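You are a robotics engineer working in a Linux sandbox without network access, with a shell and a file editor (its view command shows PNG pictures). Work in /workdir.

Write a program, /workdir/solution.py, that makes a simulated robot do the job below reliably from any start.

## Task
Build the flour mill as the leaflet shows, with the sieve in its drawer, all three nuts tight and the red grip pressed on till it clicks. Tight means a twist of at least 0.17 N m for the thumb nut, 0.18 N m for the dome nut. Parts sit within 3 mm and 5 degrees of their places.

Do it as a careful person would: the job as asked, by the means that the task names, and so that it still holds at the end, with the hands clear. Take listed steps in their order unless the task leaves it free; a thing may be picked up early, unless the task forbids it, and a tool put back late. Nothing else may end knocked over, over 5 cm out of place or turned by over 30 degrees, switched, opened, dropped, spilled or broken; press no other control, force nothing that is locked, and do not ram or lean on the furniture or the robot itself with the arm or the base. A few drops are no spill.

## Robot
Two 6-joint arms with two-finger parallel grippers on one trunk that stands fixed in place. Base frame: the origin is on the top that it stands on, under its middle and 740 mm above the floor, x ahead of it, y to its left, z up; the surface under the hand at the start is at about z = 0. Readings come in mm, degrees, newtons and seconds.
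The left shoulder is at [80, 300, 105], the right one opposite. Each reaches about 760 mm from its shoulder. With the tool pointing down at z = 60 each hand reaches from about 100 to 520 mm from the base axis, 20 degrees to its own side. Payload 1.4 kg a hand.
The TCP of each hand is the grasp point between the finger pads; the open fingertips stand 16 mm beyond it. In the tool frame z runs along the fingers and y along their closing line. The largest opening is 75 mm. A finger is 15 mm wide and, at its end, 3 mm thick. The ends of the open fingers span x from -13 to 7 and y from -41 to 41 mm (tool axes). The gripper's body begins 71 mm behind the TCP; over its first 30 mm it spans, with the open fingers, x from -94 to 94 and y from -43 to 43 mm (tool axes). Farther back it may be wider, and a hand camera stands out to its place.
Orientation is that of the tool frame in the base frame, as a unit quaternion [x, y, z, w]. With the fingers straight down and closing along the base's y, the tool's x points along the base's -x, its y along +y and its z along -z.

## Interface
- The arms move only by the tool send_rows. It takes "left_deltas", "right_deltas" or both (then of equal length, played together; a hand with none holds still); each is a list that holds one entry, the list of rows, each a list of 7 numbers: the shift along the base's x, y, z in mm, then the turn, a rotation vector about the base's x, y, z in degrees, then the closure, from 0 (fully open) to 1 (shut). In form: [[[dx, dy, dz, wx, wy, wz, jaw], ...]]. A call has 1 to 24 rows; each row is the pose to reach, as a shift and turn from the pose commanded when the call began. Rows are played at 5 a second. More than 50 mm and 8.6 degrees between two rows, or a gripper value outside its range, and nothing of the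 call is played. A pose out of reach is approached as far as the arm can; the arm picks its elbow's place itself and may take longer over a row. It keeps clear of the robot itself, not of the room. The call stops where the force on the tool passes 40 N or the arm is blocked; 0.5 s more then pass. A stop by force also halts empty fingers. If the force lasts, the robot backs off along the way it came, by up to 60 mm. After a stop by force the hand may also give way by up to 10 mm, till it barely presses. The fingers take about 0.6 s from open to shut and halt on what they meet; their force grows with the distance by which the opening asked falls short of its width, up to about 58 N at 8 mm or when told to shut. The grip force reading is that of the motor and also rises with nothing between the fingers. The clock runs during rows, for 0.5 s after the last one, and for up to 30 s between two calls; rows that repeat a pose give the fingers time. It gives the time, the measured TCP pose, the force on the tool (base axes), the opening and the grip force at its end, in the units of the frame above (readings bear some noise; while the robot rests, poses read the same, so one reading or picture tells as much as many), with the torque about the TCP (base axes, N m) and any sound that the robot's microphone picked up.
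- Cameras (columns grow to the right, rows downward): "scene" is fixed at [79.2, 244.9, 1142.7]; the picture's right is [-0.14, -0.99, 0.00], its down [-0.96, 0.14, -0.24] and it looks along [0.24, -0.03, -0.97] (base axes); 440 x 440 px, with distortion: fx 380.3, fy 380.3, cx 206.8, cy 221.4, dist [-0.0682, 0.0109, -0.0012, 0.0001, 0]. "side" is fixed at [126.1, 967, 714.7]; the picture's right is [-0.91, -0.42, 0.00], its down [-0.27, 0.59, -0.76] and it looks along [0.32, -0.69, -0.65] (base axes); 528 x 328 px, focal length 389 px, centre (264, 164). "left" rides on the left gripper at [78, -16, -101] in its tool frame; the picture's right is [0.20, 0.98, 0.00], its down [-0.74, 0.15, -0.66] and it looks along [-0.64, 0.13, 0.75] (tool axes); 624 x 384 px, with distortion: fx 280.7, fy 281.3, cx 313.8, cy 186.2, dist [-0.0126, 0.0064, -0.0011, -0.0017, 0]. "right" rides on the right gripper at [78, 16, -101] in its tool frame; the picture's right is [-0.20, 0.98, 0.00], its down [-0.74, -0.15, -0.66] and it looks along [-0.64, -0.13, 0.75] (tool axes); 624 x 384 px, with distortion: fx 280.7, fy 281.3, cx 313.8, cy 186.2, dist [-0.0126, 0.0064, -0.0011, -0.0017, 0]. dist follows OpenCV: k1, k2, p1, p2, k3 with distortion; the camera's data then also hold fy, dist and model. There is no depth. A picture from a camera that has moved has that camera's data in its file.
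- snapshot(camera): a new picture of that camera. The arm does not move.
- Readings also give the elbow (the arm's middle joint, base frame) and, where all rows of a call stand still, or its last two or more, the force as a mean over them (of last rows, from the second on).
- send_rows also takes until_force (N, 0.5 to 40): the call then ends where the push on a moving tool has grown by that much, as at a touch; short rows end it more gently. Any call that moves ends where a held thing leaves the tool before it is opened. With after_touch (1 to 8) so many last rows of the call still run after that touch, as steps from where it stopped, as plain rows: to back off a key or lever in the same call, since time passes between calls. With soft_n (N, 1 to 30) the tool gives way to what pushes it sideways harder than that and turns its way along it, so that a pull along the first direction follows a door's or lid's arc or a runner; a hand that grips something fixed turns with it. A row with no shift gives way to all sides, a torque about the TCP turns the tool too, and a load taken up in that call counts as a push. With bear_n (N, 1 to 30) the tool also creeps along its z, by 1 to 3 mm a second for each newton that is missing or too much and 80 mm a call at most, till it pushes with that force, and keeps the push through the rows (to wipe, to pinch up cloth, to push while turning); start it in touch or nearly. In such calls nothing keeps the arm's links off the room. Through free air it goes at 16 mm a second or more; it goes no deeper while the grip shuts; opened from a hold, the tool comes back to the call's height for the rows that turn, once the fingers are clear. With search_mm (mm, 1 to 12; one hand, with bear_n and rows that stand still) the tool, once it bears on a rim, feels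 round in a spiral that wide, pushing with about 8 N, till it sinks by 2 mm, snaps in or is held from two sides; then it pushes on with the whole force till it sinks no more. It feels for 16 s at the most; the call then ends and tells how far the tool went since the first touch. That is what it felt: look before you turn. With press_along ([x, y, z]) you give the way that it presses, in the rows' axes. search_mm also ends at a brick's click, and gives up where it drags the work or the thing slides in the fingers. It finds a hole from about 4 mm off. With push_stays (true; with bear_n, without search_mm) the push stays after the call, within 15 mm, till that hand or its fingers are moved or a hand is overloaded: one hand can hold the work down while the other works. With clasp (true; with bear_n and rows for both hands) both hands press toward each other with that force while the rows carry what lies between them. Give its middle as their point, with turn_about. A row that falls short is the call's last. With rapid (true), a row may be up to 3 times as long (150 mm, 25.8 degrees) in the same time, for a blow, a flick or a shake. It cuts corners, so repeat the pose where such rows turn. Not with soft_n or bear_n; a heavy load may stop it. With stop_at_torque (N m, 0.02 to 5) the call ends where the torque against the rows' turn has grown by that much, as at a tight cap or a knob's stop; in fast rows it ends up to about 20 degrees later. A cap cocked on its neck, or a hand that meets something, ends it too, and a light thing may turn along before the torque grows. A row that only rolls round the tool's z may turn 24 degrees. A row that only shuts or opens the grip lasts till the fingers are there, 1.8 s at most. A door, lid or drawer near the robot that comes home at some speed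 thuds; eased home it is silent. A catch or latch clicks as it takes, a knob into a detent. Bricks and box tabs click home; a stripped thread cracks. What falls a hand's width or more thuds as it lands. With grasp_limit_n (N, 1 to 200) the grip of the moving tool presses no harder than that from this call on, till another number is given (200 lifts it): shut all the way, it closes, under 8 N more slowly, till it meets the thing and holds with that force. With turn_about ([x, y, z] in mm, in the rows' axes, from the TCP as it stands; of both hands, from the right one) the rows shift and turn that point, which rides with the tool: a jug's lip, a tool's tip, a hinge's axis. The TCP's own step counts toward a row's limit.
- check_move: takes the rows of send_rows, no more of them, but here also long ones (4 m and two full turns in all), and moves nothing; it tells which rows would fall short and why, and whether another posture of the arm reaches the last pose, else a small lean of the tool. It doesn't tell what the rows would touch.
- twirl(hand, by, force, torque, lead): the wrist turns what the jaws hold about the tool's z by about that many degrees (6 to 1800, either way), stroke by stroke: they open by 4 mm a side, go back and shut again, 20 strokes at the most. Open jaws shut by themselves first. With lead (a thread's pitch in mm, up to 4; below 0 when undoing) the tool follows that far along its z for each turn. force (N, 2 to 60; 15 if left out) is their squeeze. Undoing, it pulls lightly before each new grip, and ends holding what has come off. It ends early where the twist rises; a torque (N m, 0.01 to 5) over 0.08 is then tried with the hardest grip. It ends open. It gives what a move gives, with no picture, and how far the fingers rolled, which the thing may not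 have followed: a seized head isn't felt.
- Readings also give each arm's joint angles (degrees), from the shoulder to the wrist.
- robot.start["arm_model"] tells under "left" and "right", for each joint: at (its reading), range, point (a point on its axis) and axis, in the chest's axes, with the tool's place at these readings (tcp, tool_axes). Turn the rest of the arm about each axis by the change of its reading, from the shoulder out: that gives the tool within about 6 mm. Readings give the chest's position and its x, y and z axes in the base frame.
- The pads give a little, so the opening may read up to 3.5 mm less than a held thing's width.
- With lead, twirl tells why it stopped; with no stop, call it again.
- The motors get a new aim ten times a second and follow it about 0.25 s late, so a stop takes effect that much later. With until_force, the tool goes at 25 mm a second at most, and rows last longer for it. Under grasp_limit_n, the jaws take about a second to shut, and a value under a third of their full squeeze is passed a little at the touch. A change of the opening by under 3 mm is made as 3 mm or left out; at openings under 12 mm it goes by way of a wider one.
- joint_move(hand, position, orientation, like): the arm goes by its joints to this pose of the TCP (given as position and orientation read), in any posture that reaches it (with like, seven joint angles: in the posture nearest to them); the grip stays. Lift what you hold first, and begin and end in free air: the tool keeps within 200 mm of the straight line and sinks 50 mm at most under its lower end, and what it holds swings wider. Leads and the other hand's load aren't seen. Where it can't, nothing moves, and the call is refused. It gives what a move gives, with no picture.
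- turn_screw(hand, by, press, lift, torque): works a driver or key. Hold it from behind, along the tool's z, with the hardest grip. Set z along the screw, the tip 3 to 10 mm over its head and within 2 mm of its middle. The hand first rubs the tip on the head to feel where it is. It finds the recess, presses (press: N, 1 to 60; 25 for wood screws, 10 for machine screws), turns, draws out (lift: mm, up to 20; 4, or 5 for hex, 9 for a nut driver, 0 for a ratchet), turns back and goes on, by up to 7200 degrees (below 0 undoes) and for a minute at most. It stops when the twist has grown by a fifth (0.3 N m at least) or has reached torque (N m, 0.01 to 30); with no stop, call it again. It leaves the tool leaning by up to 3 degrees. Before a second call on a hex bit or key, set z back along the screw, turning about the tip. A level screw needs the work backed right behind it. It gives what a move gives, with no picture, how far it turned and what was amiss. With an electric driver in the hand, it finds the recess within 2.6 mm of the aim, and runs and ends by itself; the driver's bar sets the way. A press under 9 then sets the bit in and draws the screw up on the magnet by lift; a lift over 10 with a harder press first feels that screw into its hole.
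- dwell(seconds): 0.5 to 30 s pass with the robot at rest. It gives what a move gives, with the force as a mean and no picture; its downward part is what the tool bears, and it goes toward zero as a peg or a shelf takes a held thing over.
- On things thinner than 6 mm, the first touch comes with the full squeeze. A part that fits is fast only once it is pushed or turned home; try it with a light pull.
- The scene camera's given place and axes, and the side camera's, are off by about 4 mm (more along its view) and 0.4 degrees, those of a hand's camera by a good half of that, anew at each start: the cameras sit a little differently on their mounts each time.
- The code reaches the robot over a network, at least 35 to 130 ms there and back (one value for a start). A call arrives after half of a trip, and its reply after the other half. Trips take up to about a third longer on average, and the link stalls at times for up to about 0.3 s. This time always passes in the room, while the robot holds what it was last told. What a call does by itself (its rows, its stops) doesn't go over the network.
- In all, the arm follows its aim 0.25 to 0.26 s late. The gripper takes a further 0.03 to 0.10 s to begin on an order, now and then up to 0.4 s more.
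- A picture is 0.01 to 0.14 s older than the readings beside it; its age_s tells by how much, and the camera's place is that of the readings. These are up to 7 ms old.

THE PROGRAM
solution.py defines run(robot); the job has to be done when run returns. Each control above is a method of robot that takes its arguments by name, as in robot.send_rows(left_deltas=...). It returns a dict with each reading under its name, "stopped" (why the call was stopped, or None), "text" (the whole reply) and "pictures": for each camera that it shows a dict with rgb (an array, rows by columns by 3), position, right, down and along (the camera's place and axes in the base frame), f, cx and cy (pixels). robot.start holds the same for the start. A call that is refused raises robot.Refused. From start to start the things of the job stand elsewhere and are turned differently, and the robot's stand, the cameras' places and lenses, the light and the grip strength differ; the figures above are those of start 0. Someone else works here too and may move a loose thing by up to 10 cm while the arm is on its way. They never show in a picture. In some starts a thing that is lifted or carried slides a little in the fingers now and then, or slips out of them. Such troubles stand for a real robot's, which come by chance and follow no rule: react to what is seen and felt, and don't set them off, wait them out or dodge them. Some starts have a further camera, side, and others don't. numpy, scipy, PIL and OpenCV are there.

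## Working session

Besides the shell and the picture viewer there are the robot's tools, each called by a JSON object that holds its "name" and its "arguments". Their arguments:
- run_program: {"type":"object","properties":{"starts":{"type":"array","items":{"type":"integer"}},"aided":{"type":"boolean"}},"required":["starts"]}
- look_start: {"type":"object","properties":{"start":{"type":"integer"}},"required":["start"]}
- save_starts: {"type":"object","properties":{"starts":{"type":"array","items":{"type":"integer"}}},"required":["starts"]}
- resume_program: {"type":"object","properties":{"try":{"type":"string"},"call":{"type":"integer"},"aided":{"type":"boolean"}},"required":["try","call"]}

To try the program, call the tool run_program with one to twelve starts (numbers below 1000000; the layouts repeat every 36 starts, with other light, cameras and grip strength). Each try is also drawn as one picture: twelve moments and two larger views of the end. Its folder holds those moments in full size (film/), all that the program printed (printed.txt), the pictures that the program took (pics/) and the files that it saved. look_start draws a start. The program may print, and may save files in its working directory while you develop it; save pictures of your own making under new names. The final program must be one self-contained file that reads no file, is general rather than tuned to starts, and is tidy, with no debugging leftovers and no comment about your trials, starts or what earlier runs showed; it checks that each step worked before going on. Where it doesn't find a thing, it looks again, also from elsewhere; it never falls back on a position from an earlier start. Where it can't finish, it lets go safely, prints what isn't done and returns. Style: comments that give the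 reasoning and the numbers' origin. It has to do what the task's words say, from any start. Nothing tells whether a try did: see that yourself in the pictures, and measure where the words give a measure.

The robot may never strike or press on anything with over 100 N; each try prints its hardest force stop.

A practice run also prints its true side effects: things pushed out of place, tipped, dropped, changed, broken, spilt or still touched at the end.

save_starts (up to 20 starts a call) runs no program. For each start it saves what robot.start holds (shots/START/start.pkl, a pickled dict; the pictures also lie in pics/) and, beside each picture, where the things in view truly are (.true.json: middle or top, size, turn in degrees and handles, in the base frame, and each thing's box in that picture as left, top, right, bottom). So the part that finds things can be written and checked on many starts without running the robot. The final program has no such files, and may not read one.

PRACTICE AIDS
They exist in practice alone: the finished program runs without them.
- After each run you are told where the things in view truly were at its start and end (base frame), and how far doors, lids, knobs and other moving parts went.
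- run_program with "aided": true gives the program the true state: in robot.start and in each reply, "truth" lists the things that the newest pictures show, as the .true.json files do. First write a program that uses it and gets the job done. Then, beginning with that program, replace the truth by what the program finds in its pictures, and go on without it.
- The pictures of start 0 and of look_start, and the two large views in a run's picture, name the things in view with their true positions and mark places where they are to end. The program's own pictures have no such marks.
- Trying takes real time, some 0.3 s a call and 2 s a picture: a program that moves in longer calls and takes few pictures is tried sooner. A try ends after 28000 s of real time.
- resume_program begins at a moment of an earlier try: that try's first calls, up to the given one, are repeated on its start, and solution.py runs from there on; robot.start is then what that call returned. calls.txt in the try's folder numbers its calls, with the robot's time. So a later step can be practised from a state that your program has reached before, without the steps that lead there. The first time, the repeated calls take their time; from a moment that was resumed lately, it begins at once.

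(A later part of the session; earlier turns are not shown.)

View /workdir/tmp/a.png

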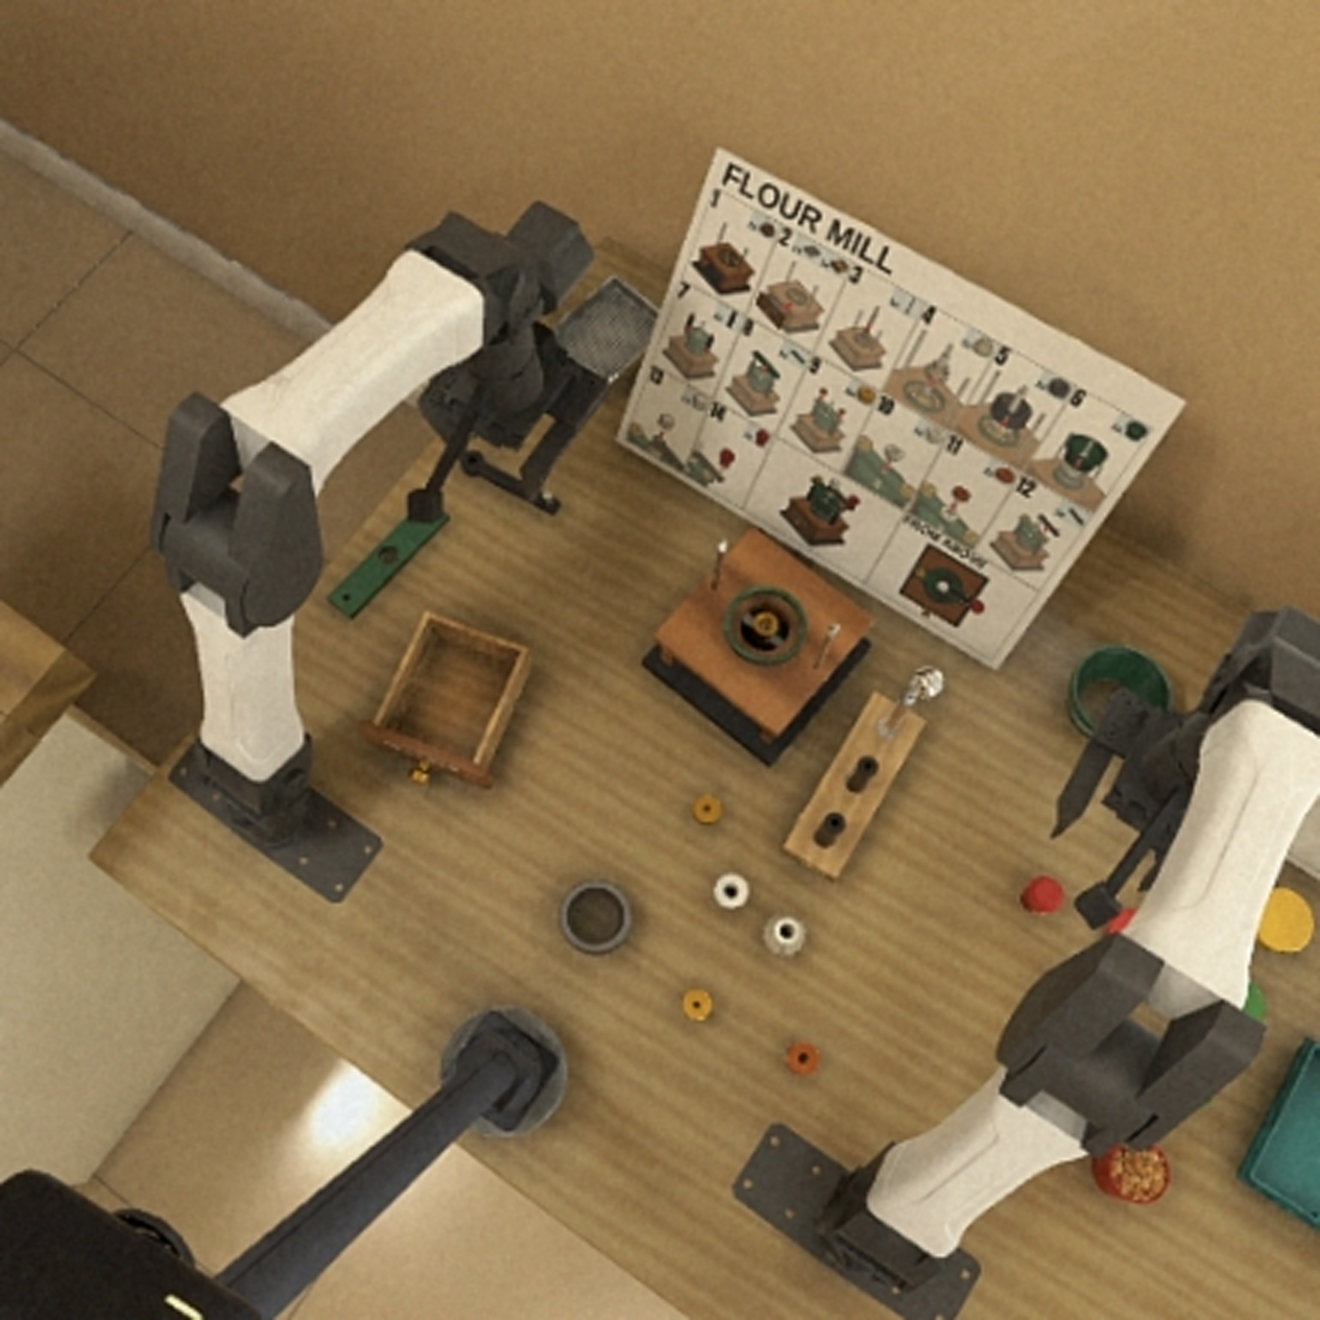

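View /workdir/tmp/b.png

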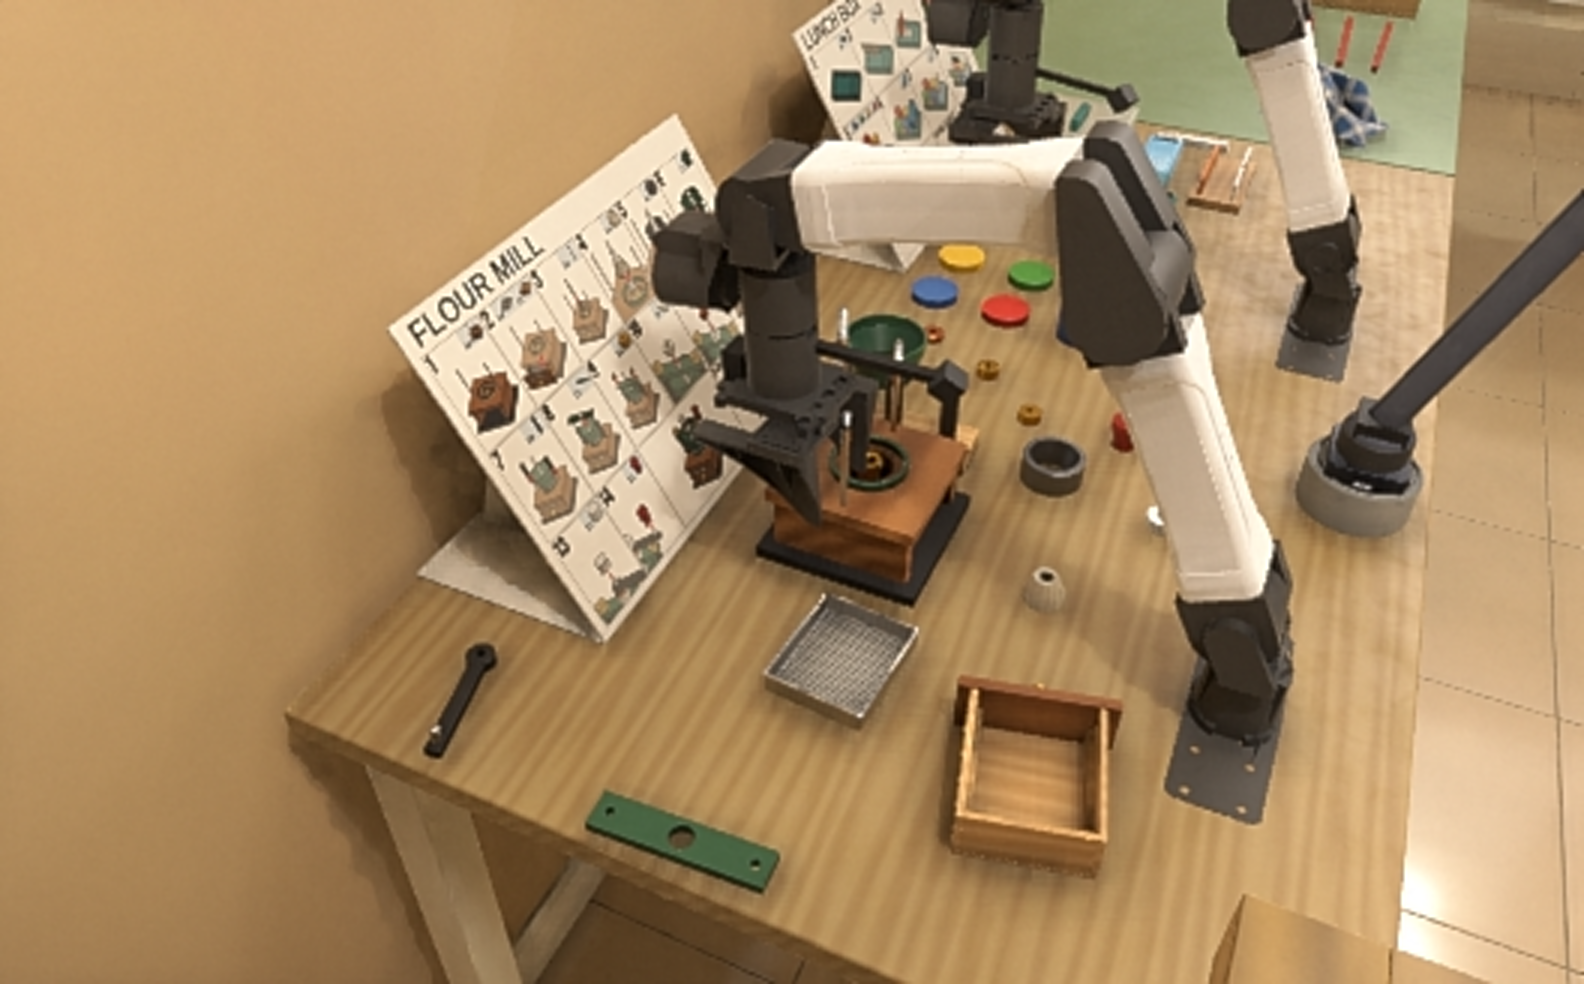

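```bash
cd /workdir; cat > tmp/mont.py <<'E'
import cv2, numpy as np, sys
def montage(ims, cols, labels=None):
    h=max(i.shape[0] for i in ims); w=max(i.shape[1] for i in ims)
    rows=(len(ims)+cols-1)//cols
    out=np.zeros((rows*h,cols*w,3),np.uint8)
    for k,i in enumerate(ims):
        i=i.copy()
        if labels: cv2.putText(i,str(labels[k]),(4,16),0,0.55,(0,0,0),3); cv2.putText(i,str(labels[k]),(4,16),0,0.55,(0,255,255),1)
        out[(k//cols)*h:(k//cols)*h+i.shape[0],(k%cols)*w:(k%cols)*w+i.shape[1]]=i
    return out
E
cd /workdir; PYTHONPATH=tmp python3 -c "
from mont import *
for j in range(3):
    ss=list(range(12*j,12*j+12))
    cv2.imwrite(f'tmp/m{j}.png',montage([cv2.imread(f'shots/{s}/pics/000_scene.png') for s in ss],4,ss))
import pickle,json
for s in range(40):
    st=pickle.load(open(f'shots/{s}/start.pkl','rb'))
    d={}
    for c in st['pictures']:
        for t in json.load(open(f'shots/{s}/pics/000_{c}.true.json'))['things']:
            d[(t['name'],tuple(t['centre']))]=t
    print(s,len(d),'side' in st['pictures'],[(t['name'][-6:],*[int(x) for x in t['centre'][:2]],int(t['yaw'])) for t in d.values() if t['name'] in('mill case','crank','flour drawer','bridge bar','flour sieve')], set((t['name'],t['tilt'],t['centre'][2]) for t in d.values() if t['tilt']))
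"
```

```text
Traceback (most recent call last):
  File "<string>", line 2, in <module>
    from mont import *
  File "/workdir/tmp/mont.py", line 1, in <module>
    import cv2, numpy as np, sys
ModuleNotFoundError: No module named 'cv2'
```

View /workdir/tmp/m0.png

```text
The path /workdir/tmp/m0.png does not exist. Please provide a valid path.
```

```bash
cd /workdir; echo $PYTHONPATH; export PYTHONPATH=$PYTHONPATH:/workdir/tmp; python3 -c "
from mont import *
for j in range(3):
    ss=list(range(12*j,12*j+12))
    cv2.imwrite(f'tmp/m{j}.png',montage([cv2.imread(f'shots/{s}/pics/000_scene.png') for s in ss],4,ss))
import pickle,json
for s in range(40):
    st=pickle.load(open(f'shots/{s}/start.pkl','rb'))
    d={}
    for c in st['pictures']:
        for t in json.load(open(f'shots/{s}/pics/000_{c}.true.json'))['things']:
            d[(t['name'],tuple(t['centre']))]=t
    print(s,len(d),'side' in st['pictures'],[(t['name'][-6:],*[int(x) for x in t['centre'][:2]],int(t['yaw'])) for t in d.values() if t['name'] in('mill case','crank','flour drawer','bridge bar','flour sieve')], set((t['name'],t['tilt'],t['centre'][2]) for t in d.values() if t['tilt']))
"
```

```text
0 16 True [('l case', 398, 226, -91), ('drawer', 185, 432, 13), (' sieve', 353, 386, 175), ('ge bar', 390, 584, 3), ('crank', 607, 546, 104)] set()
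1 16 True [('l case', 423, 29, -96), ('drawer', 219, 224, -76), (' sieve', 623, 333, 81), ('ge bar', 308, 365, -5), ('crank', 435, 317, -86)] set()
2 16 True [('l case', 390, 35, -90), ('drawer', 261, 215, -176), (' sieve', 397, 230, -89), ('ge bar', 331, 349, 162), ('crank', 535, 362, 1)] set()
3 16 True [('l case', 390, 73, -93), ('drawer', 217, 225, 98), (' sieve', 416, 240, 166), ('ge bar', 349, 363, 155), ('crank', 598, 385, -180)] set()
4 16 True [('l case', 429, 138, -87), ('drawer', 223, 237, 109), (' sieve', 370, 323, -178), ('ge bar', 196, 426, -35), ('crank', 539, 401, 70)] set()
5 16 True [('l case', 261, 333, 103), ('drawer', 312, 517, -179), (' sieve', 448, 363, 5), ('ge bar', 133, 558, 39), ('crank', 516, 651, -125)] set()
6 16 True [('l case', 420, 32, -88), ('drawer', 186, 149, 135), (' sieve', 427, 182, 81), ('ge bar', 258, 313, -1), ('crank', 498, 310, 137)] set()
7 16 True [('l case', 406, 38, -97), ('drawer', 262, 231, -100), (' sieve', 417, 266, -93), ('ge bar', 407, 374, 1), ('crank', 601, 335, 86)] set()
8 16 True [('l case', 423, 41, -100), ('drawer', 207, 61, -130), (' sieve', 396, 260, -172), ('ge bar', 271, 273, 110), ('crank', 407, 361, -173)] set()
9 16 True [('l case', 416, 40, -101), ('drawer', 197, 226, 175), (' sieve', 342, 238, -28), ('ge bar', 415, 353, -180), ('crank', 567, 356, 178)] set()
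10 16 True [('l case', 389, 328, -83), ('drawer', 157, 483, 93), (' sieve', 322, 494, -6), ('ge bar', 311, 641, -15), ('crank', 551, 619, -159)] set()
11 16 True [('l case', 318, 160, -90), ('drawer', 303, 319, -84), (' sieve', 460, 315, -90), ('ge bar', 189, 418, 0), ('crank', 463, 434, 57)] set()
12 16 True [('l case', 411, 136, -107), ('drawer', 217, 243, 18), (' sieve', 422, 304, -74), ('ge bar', 243, 412, 5), ('crank', 469, 437, -111)] set()
13 16 True [('l case', 389, 351, -111), ('drawer', 181, 463, -84), (' sieve', 416, 546, -2), ('ge bar', 230, 638, -149), ('crank', 461, 662, 42)] set()
14 16 True [('l case', 403, 31, -96), ('drawer', 238, 230, -83), (' sieve', 409, 199, -42), ('ge bar', 315, 346, -169), ('crank', 520, 341, 47)] set()
15 16 True [('l case', 338, 54, 64), ('drawer', 260, 240, -88), (' sieve', 460, 215, -90), ('ge bar', 313, 349, -14), ('crank', 473, 295, -7)] set()
16 16 True [('l case', 355, 382, -99), ('drawer', 253, 572, -97), (' sieve', 401, 549, -90), ('ge bar', 199, 696, -10), ('crank', 555, 685, -153)] set()
17 16 True [('l case', 419, 346, -83), ('drawer', 159, 502, -35), (' sieve', 425, 518, -66), ('ge bar', 400, 673, 180), ('crank', 545, 623, -1)] set()
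18 16 True [('l case', 154, 128, 119), ('drawer', 204, 339, -96), (' sieve', 359, 356, -20), ('ge bar', 269, 475, -4), ('crank', 531, 458, -160)] set()
19 16 True [('l case', 395, 153, -177), ('drawer', 205, 310, 95), (' sieve', 439, 320, 74), ('ge bar', 195, 443, 152), ('crank', 507, 432, 27)] set()
20 16 True [('l case', 405, 347, -103), ('drawer', 196, 438, 111), (' sieve', 459, 549, -89), ('ge bar', 176, 608, -36), ('crank', 620, 624, 128)] set()
21 16 True [('l case', 390, 25, -93), ('drawer', 176, 150, -84), (' sieve', 383, 183, -89), ('ge bar', 272, 328, 142), ('crank', 495, 322, 23)] set()
22 16 True [('l case', 404, 65, -117), ('drawer', 237, 279, -144), (' sieve', 441, 238, -88), ('ge bar', 198, 90, 132), ('crank', 418, 365, -172)] set()
23 16 True [('l case', 378, 32, -88), ('drawer', 306, 238, -89), (' sieve', 466, 329, 114), ('ge bar', 165, 255, 61), ('crank', 294, 341, 13)] set()
24 16 True [('l case', 316, 58, -91), ('drawer', 306, 252, -84), (' sieve', 460, 215, -90), ('ge bar', 186, 192, -91), ('crank', 489, 329, 135)] set()
25 16 True [('l case', 431, 51, -93), ('drawer', 263, 228, -80), (' sieve', 431, 212, 101), ('ge bar', 254, 352, 16), ('crank', 434, 368, 4)] set()
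26 16 True [('l case', 397, 329, -92), ('drawer', 162, 494, 153), (' sieve', 423, 493, 166), ('ge bar', 266, 655, -153), ('crank', 459, 641, 20)] set()
27 16 True [('l case', 401, 47, -102), ('drawer', 225, 188, -90), (' sieve', 428, 198, -90), ('ge bar', 307, 323, 156), ('crank', 498, 319, 9)] set()
28 16 True [('l case', 372, 26, -89), ('drawer', 259, 237, -91), (' sieve', 625, 291, 26), ('ge bar', 204, 357, 5), ('crank', 416, 266, -71)] set()
29 16 True [('l case', 413, 59, 73), ('drawer', 276, 237, -90), (' sieve', 535, 324, 162), ('ge bar', 355, 359, 2), ('crank', 243, 134, 173)] set()
30 16 True [('l case', 391, 66, 0), ('drawer', 186, 96, -73), (' sieve', 450, 242, 12), ('ge bar', 279, 297, -73), ('crank', 628, 330, 31)] set()
31 16 True [('l case', 408, 274, 94), ('drawer', 189, 144, -26), (' sieve', 489, 436, 57), ('ge bar', 268, 412, -3), ('crank', 251, 316, 90)] set()
32 16 True [('l case', 434, 469, 2), ('drawer', 147, 531, 70), (' sieve', 424, 638, -79), ('ge bar', 177, 688, 163), ('crank', 311, 604, -93)] set()
33 16 True [('l case', 393, 54, 98), ('drawer', 220, 200, 2), (' sieve', 445, 216, -106), ('ge bar', 302, 353, 140), ('crank', 333, 215, -70)] set()
34 16 True [('l case', 415, 39, 76), ('drawer', 175, 192, -1), (' sieve', 384, 196, -93), ('ge bar', 239, 317, 2), ('crank', 525, 306, -5)] set()
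35 16 True [('l case', 346, 290, -94), ('drawer', 159, 463, -110), (' sieve', 327, 453, -99), ('ge bar', 248, 615, -22), ('crank', 438, 576, 42)] set()
36 16 True [('l case', 398, 226, -91), ('drawer', 185, 432, 13), (' sieve', 353, 386, 175), ('ge bar', 390, 584, 3), ('crank', 607, 546, 104)] set()
37 16 True [('l case', 423, 29, -96), ('drawer', 219, 224, -76), (' sieve', 623, 333, 81), ('ge bar', 308, 365, -5), ('crank', 435, 317, -86)] set()
38 16 True [('l case', 390, 35, -90), ('drawer', 261, 215, -176), (' sieve', 397, 230, -89), ('ge bar', 331, 349, 162), ('crank', 535, 362, 1)] set()
39 16 True [('l case', 390, 73, -93), ('drawer', 217, 225, 98), (' sieve', 416, 240, 166), ('ge bar', 349, 363, 155), ('crank', 598, 385, -180)] set()
```

View /workdir/tmp/m0.png

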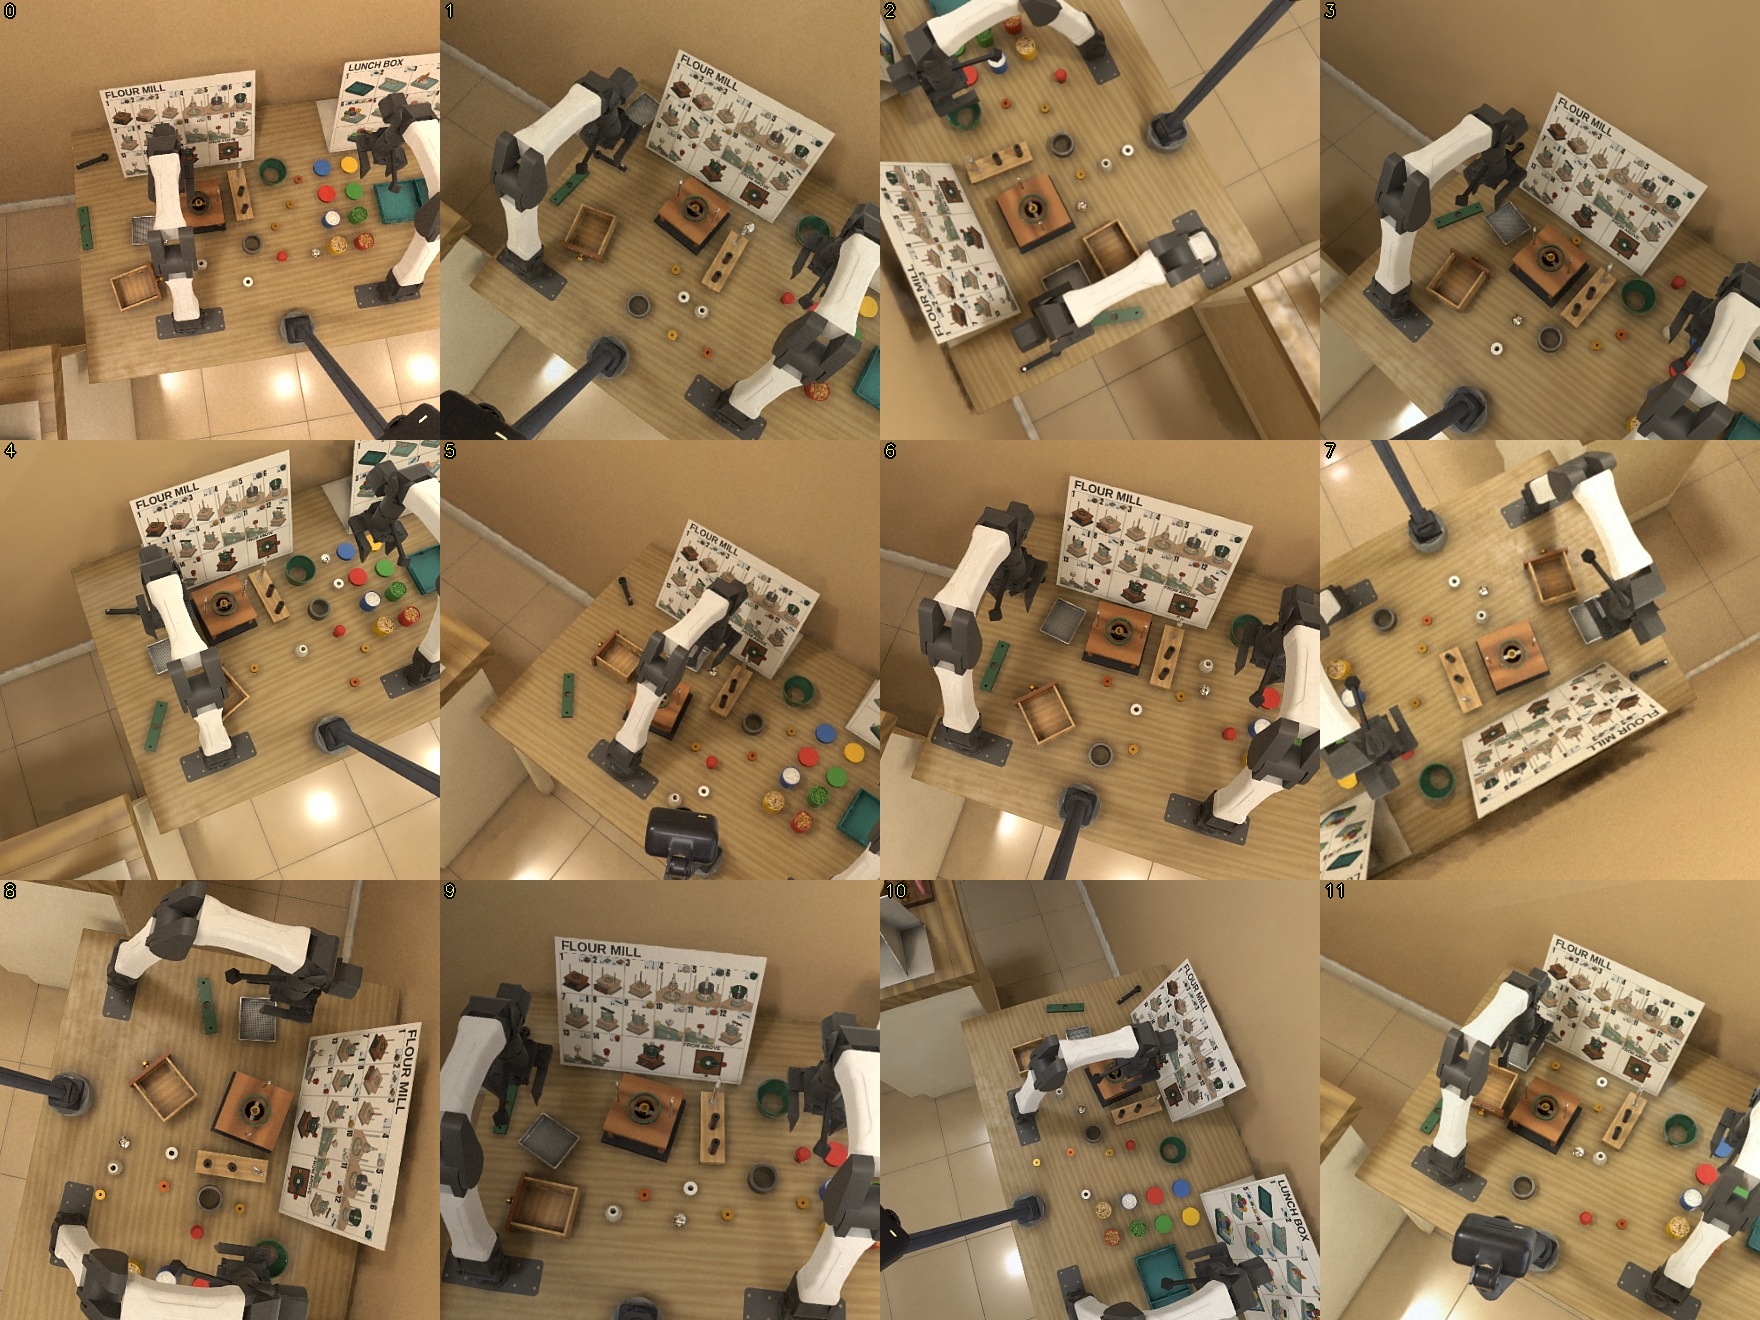

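View /workdir/tmp/m1.png

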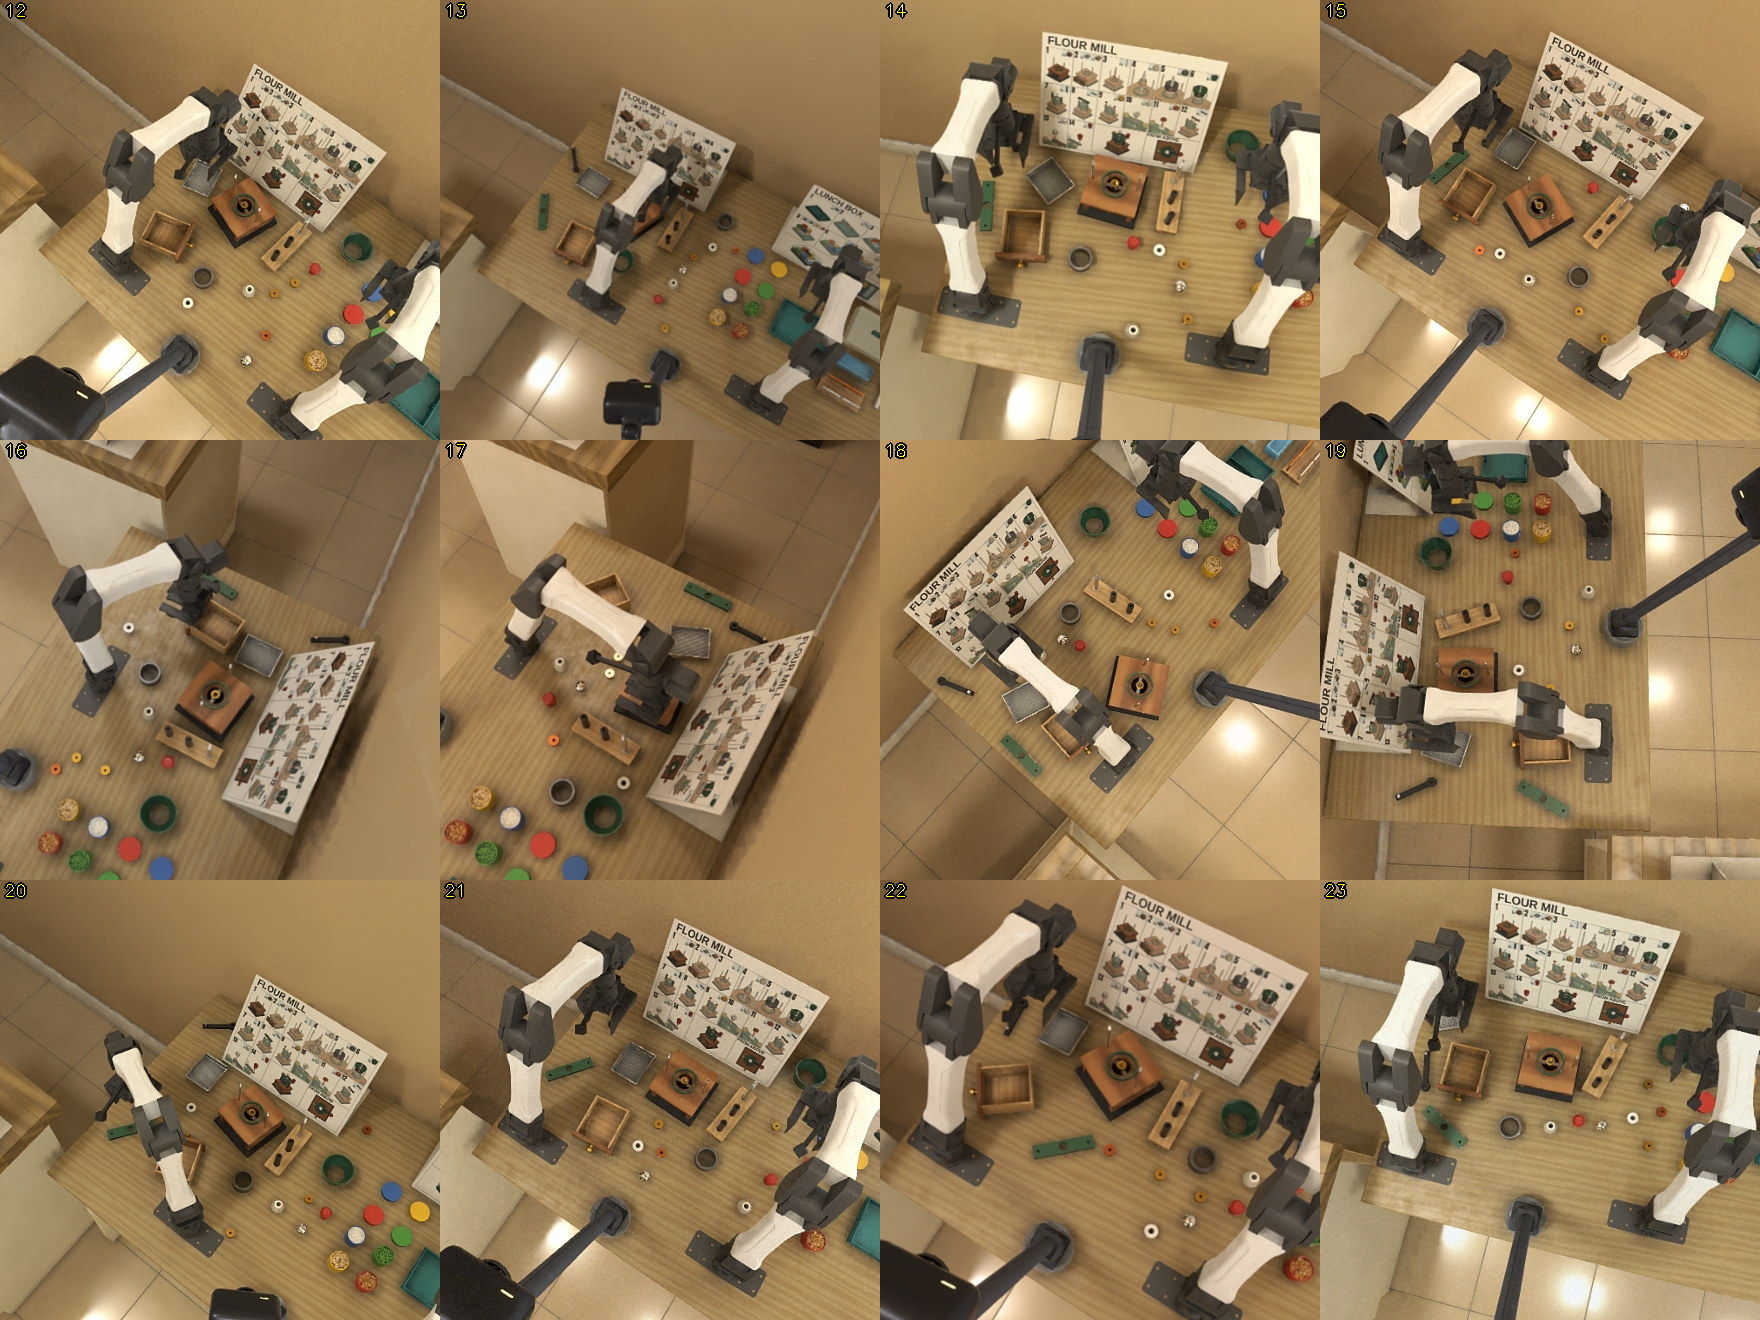

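View /workdir/tmp/m2.png

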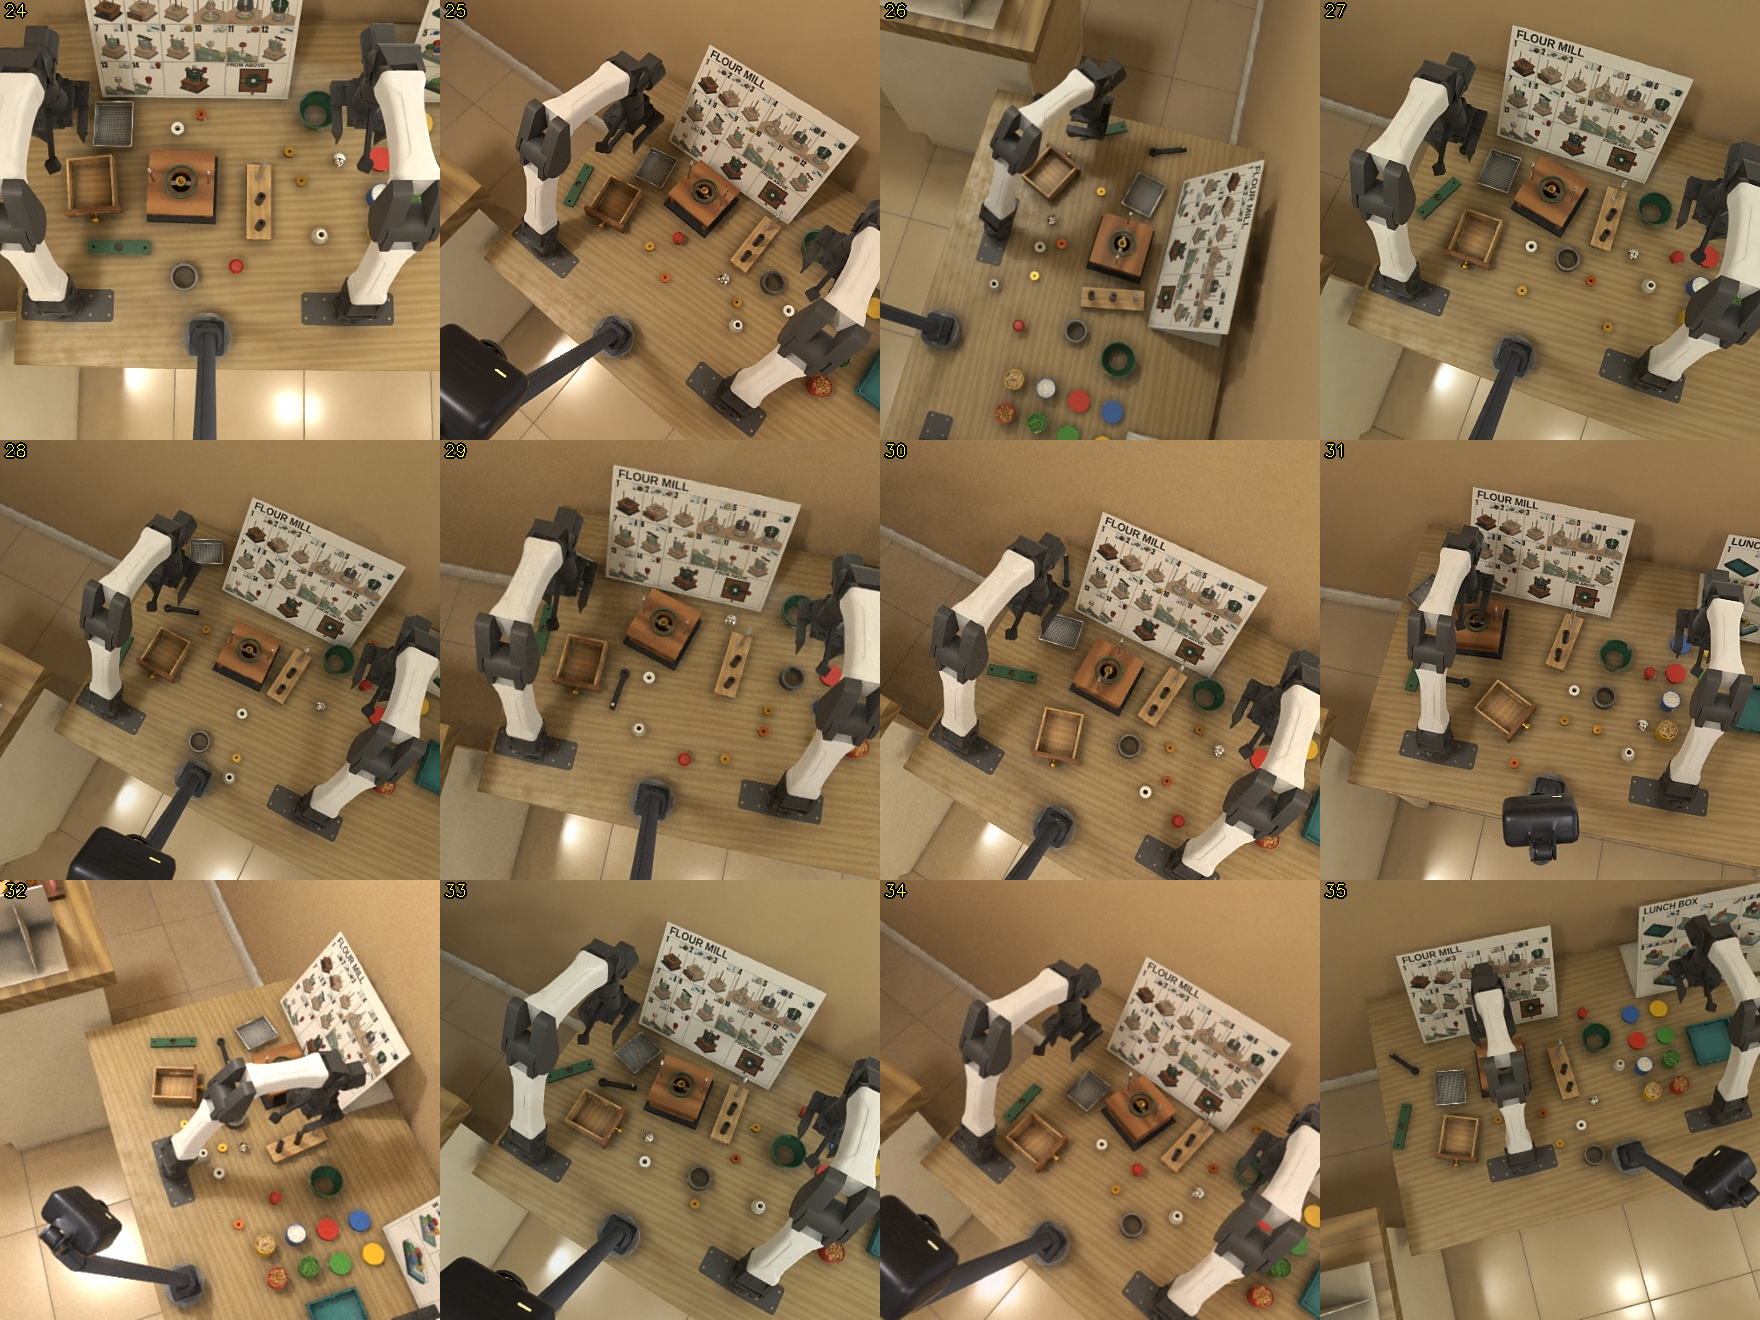

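```bash
cd /workdir; cat > solution.py <<'E'
import numpy as np, os, time, cv2
from scipy.spatial.transform import Rotation as Rot
DOWN=np.diag([-1.,1,-1])
def run(robot):
    print(os.getcwd(), os.listdir('.'), os.path.exists('/workdir/tmp'))
    st={'r':robot.start}
    cmd={h:[np.array(robot.start[h+'_position'],float),Rot.from_quat(robot.start[h+'_orientation']).as_matrix()] for h in('left','right')}
    def go(h,p,R,jaw=0):
        p0,R0=cmd[h]; d=np.array(p)-p0; w=Rot.from_matrix(R@R0.T).as_rotvec(degrees=True)
        n=int(max(np.linalg.norm(d)/30,np.linalg.norm(w)/6))+1
        rows=[[*(d*k/n),*(w*k/n),jaw] for k in range(1,n+1)]
        t=time.time()
        r=robot.send_rows(**{h+'_deltas':[[list(map(float,x)) for x in rows]]})
        print('GO',p,time.time()-t,list(r['pictures']),r['stopped']); print(r['text'])
        cmd[h]=[np.array(p,float),R]
        return r
    r=go('left',[398,297,250],DOWN)
    print(list(r))
    print(robot.check_move(left_deltas=[[[0,0,100,0,0,0,0],[0,0,200,0,0,0,0],[300,0,0,0,0,0,0]]]))
    R=Rot.from_euler('y',-15,degrees=True).as_matrix()@DOWN
    for p in ([440,200,260],[470,180,230],[470,80,230],[470,-20,230],[470,-90,230],[440,-70,200],[440,30,200],[440,170,200]):
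        go('left',p,R)
        t=time.time(); r=robot.snapshot(camera='left'); print('snap',time.time()-t,list(r))
    print(r['text'])
    r=robot.snapshot(camera='side')
E
```

```text
(no output)
```

{"name": "run_program", "arguments": {"starts": [9], "aided": true}}

```text
start 9: the program ran to its end; ended at 12 s after 19 calls; force stops 0; side effects: ml base is still touched; picture: runs/004_start9/film.png
truly, at the start (base frame, mm): mill case middle [416.0, 40.0, 85.0], turned -101.0 degrees; flour drawer middle [197.0, 226.0, 24.0], turned 175.0 degrees; flour sieve middle [342.0, 238.0, 10.0], turned -28.0 degrees; mill shaft middle [473.0, -106.0, 72.0], turned -86.0 degrees; grinding cone middle [207.0, 77.0, 13.0], turned 136.0 degrees; grinding ring middle [314.0, -223.0, 14.0], turned -106.0 degrees; mill hopper middle [493.0, -241.0, 23.0], turned -1.0 degrees; pillar middle [361.0, -114.0, 41.0], turned -86.0 degrees; pillar middle [417.0, -110.0, 41.0], turned -86.0 degrees; bridge bar middle [415.0, 353.0, 5.0], turned -180.0 degrees; bearing bush middle [275.0, -75.0, 9.0], turned 1.0 degrees; copper spacer middle [252.0, 18.0, 5.0], turned 162.0 degrees; crank middle [567.0, 356.0, 12.0], turned 178.0 degrees; thumb nut middle [231.0, -156.0, 6.0], turned -3.0 degrees; thumb nut middle [274.0, -310.0, 6.0], turned -167.0 degrees; dome nut middle [207.0, -59.0, 12.0], turned 10.0 degrees
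truly, at the end (base frame, mm): mill case middle [428.0, 203.0, 85.0], turned -94.0 degrees; flour drawer middle [197.0, 226.0, 24.0], turned 175.0 degrees; flour sieve middle [311.0, 278.0, 10.0], turned -19.0 degrees; mill shaft middle [473.0, -106.0, 72.0], turned -86.0 degrees; grinding cone middle [207.0, 77.0, 13.0], turned 136.0 degrees; grinding ring middle [314.0, -223.0, 14.0], turned -106.0 degrees; mill hopper middle [493.0, -241.0, 23.0], turned -1.0 degrees; pillar middle [361.0, -114.0, 41.0], turned -86.0 degrees; pillar middle [417.0, -110.0, 41.0], turned -86.0 degrees; bridge bar middle [415.0, 353.0, 5.0], turned -180.0 degrees; bearing bush middle [275.0, -75.0, 9.0], turned 1.0 degrees; copper spacer middle [252.0, 18.0, 5.0], turned 162.0 degrees; crank middle [567.0, 356.0, 12.0], turned 178.0 degrees; thumb nut middle [231.0, -156.0, 6.0], turned -3.0 degrees; thumb nut middle [274.0, -310.0, 6.0], turned -167.0 degrees; dome nut middle [207.0, -59.0, 12.0], turned 10.0 degrees
[0.21, 0.15, 0.01]
left_gripper_width: 74.8
left_grasp_force: 0.1
left_joint angles: [29.7, 32.6, 0.0, 64.8, 66.2, 96.6, 28.7]
left_elbow: [201.0, 219.1, 327.1]
right_position: [397.6, -296.6, 118.1]
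right_orientation: [0.001, 1.0, 0.003, -0.018]
right_wrist_force: [-0.7, -0.3, -0.9]
right_ft_torque: [-0.03, -0.01, -0.02]
right_gripper_width: 75.1
right_grasp_force: 0.0
right_joint angles: [0.4, 26.7, 0.0, 73.5, 81.9, 89.7, 0.5]
right_elbow: [199.0, -298.8, 340.9]
left joints allow a turn about the tool's z of: [150.0, -90.0]
chest position: [0.0, -0.0, 104.9]
chest axes: [[1.0, 0.0, 0.0001], [0.0, 1.0, 0.0], [-0.0001, 0.0, 1.0]]
snap 0.4432830810546875 ['stopped', 'text', 'taken', 'truth', 'pictures']
GO [440, 30, 200] 0.5617389678955078 [] None
time: 9.6
left_position: [441.3, 152.1, 93.8]
left_orientation: [0.007, 0.989, -0.047, 0.139]
left_wrist_force: [5.3, -10.3, 0.3]
left_ft_torque: [0.57, 0.06, 0.19]
left_gripper_width: 75.1
left_grasp_force: 0.4
left_joint angles: [19.3, 24.0, 0.0, 82.2, 57.1, 90.1, 18.4]
left_elbow: [180.0, 257.9, 346.1]
right_position: [397.6, -296.6, 118.1]
right_orientation: [0.001, 1.0, 0.003, -0.018]
right_wrist_force: [0.2, 0.2, 0.0]
right_ft_torque: [0.02, 0.02, 0.0]
right_gripper_width: 75.1
right_grasp_force: 0.0
right_joint angles: [0.4, 26.7, 0.0, 73.5, 81.9, 89.7, 0.5]
right_elbow: [199.0, -298.8, 340.9]
left joints allow a turn about the tool's z of: [140.0, -100.0]
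chest position: [0.0, -0.0, 104.9]
chest axes: [[1.0, 0.0, 0.0], [0.0, 1.0, 0.0], [0.0, 0.0, 1.0]]
snap 0.5461843013763428 ['stopped', 'text', 'taken', 'truth', 'pictures']
GO [440, 170, 200] 0.6920778751373291 [] None
time: 11.5
left_position: [439.3, 295.3, 94.8]
left_orientation: [0.009, 0.991, -0.045, 0.124]
left_wrist_force: [5.0, -9.4, -0.2]
left_ft_torque: [0.62, 0.07, 0.14]
left_gripper_width: 75.1
left_grasp_force: 0.3
left_joint angles: [-1.5, 20.2, 0.0, 86.9, 58.7, 84.4, -1.9]
left_elbow: [171.0, 303.1, 352.8]
right_position: [397.6, -296.6, 118.1]
right_orientation: [0.001, 1.0, 0.003, -0.018]
right_wrist_force: [0.0, 0.1, 0.4]
right_ft_torque: [0.02, 0.0, 0.01]
right_gripper_width: 75.1
right_grasp_force: 0.1
right_joint angles: [0.4, 26.7, 0.0, 73.5, 81.9, 89.7, 0.5]
right_elbow: [199.0, -298.8, 340.9]
left joints allow a turn about the tool's z of: [120.0, -120.0]
chest position: [0.0, -0.0, 104.9]
chest axes: [[1.0, 0.0, 0.0], [0.0, 1.0, 0.0], [0.0, 0.0, 1.0]]
snap 0.7152798175811768 ['stopped', 'text', 'taken', 'truth', 'pictures']
taken
```

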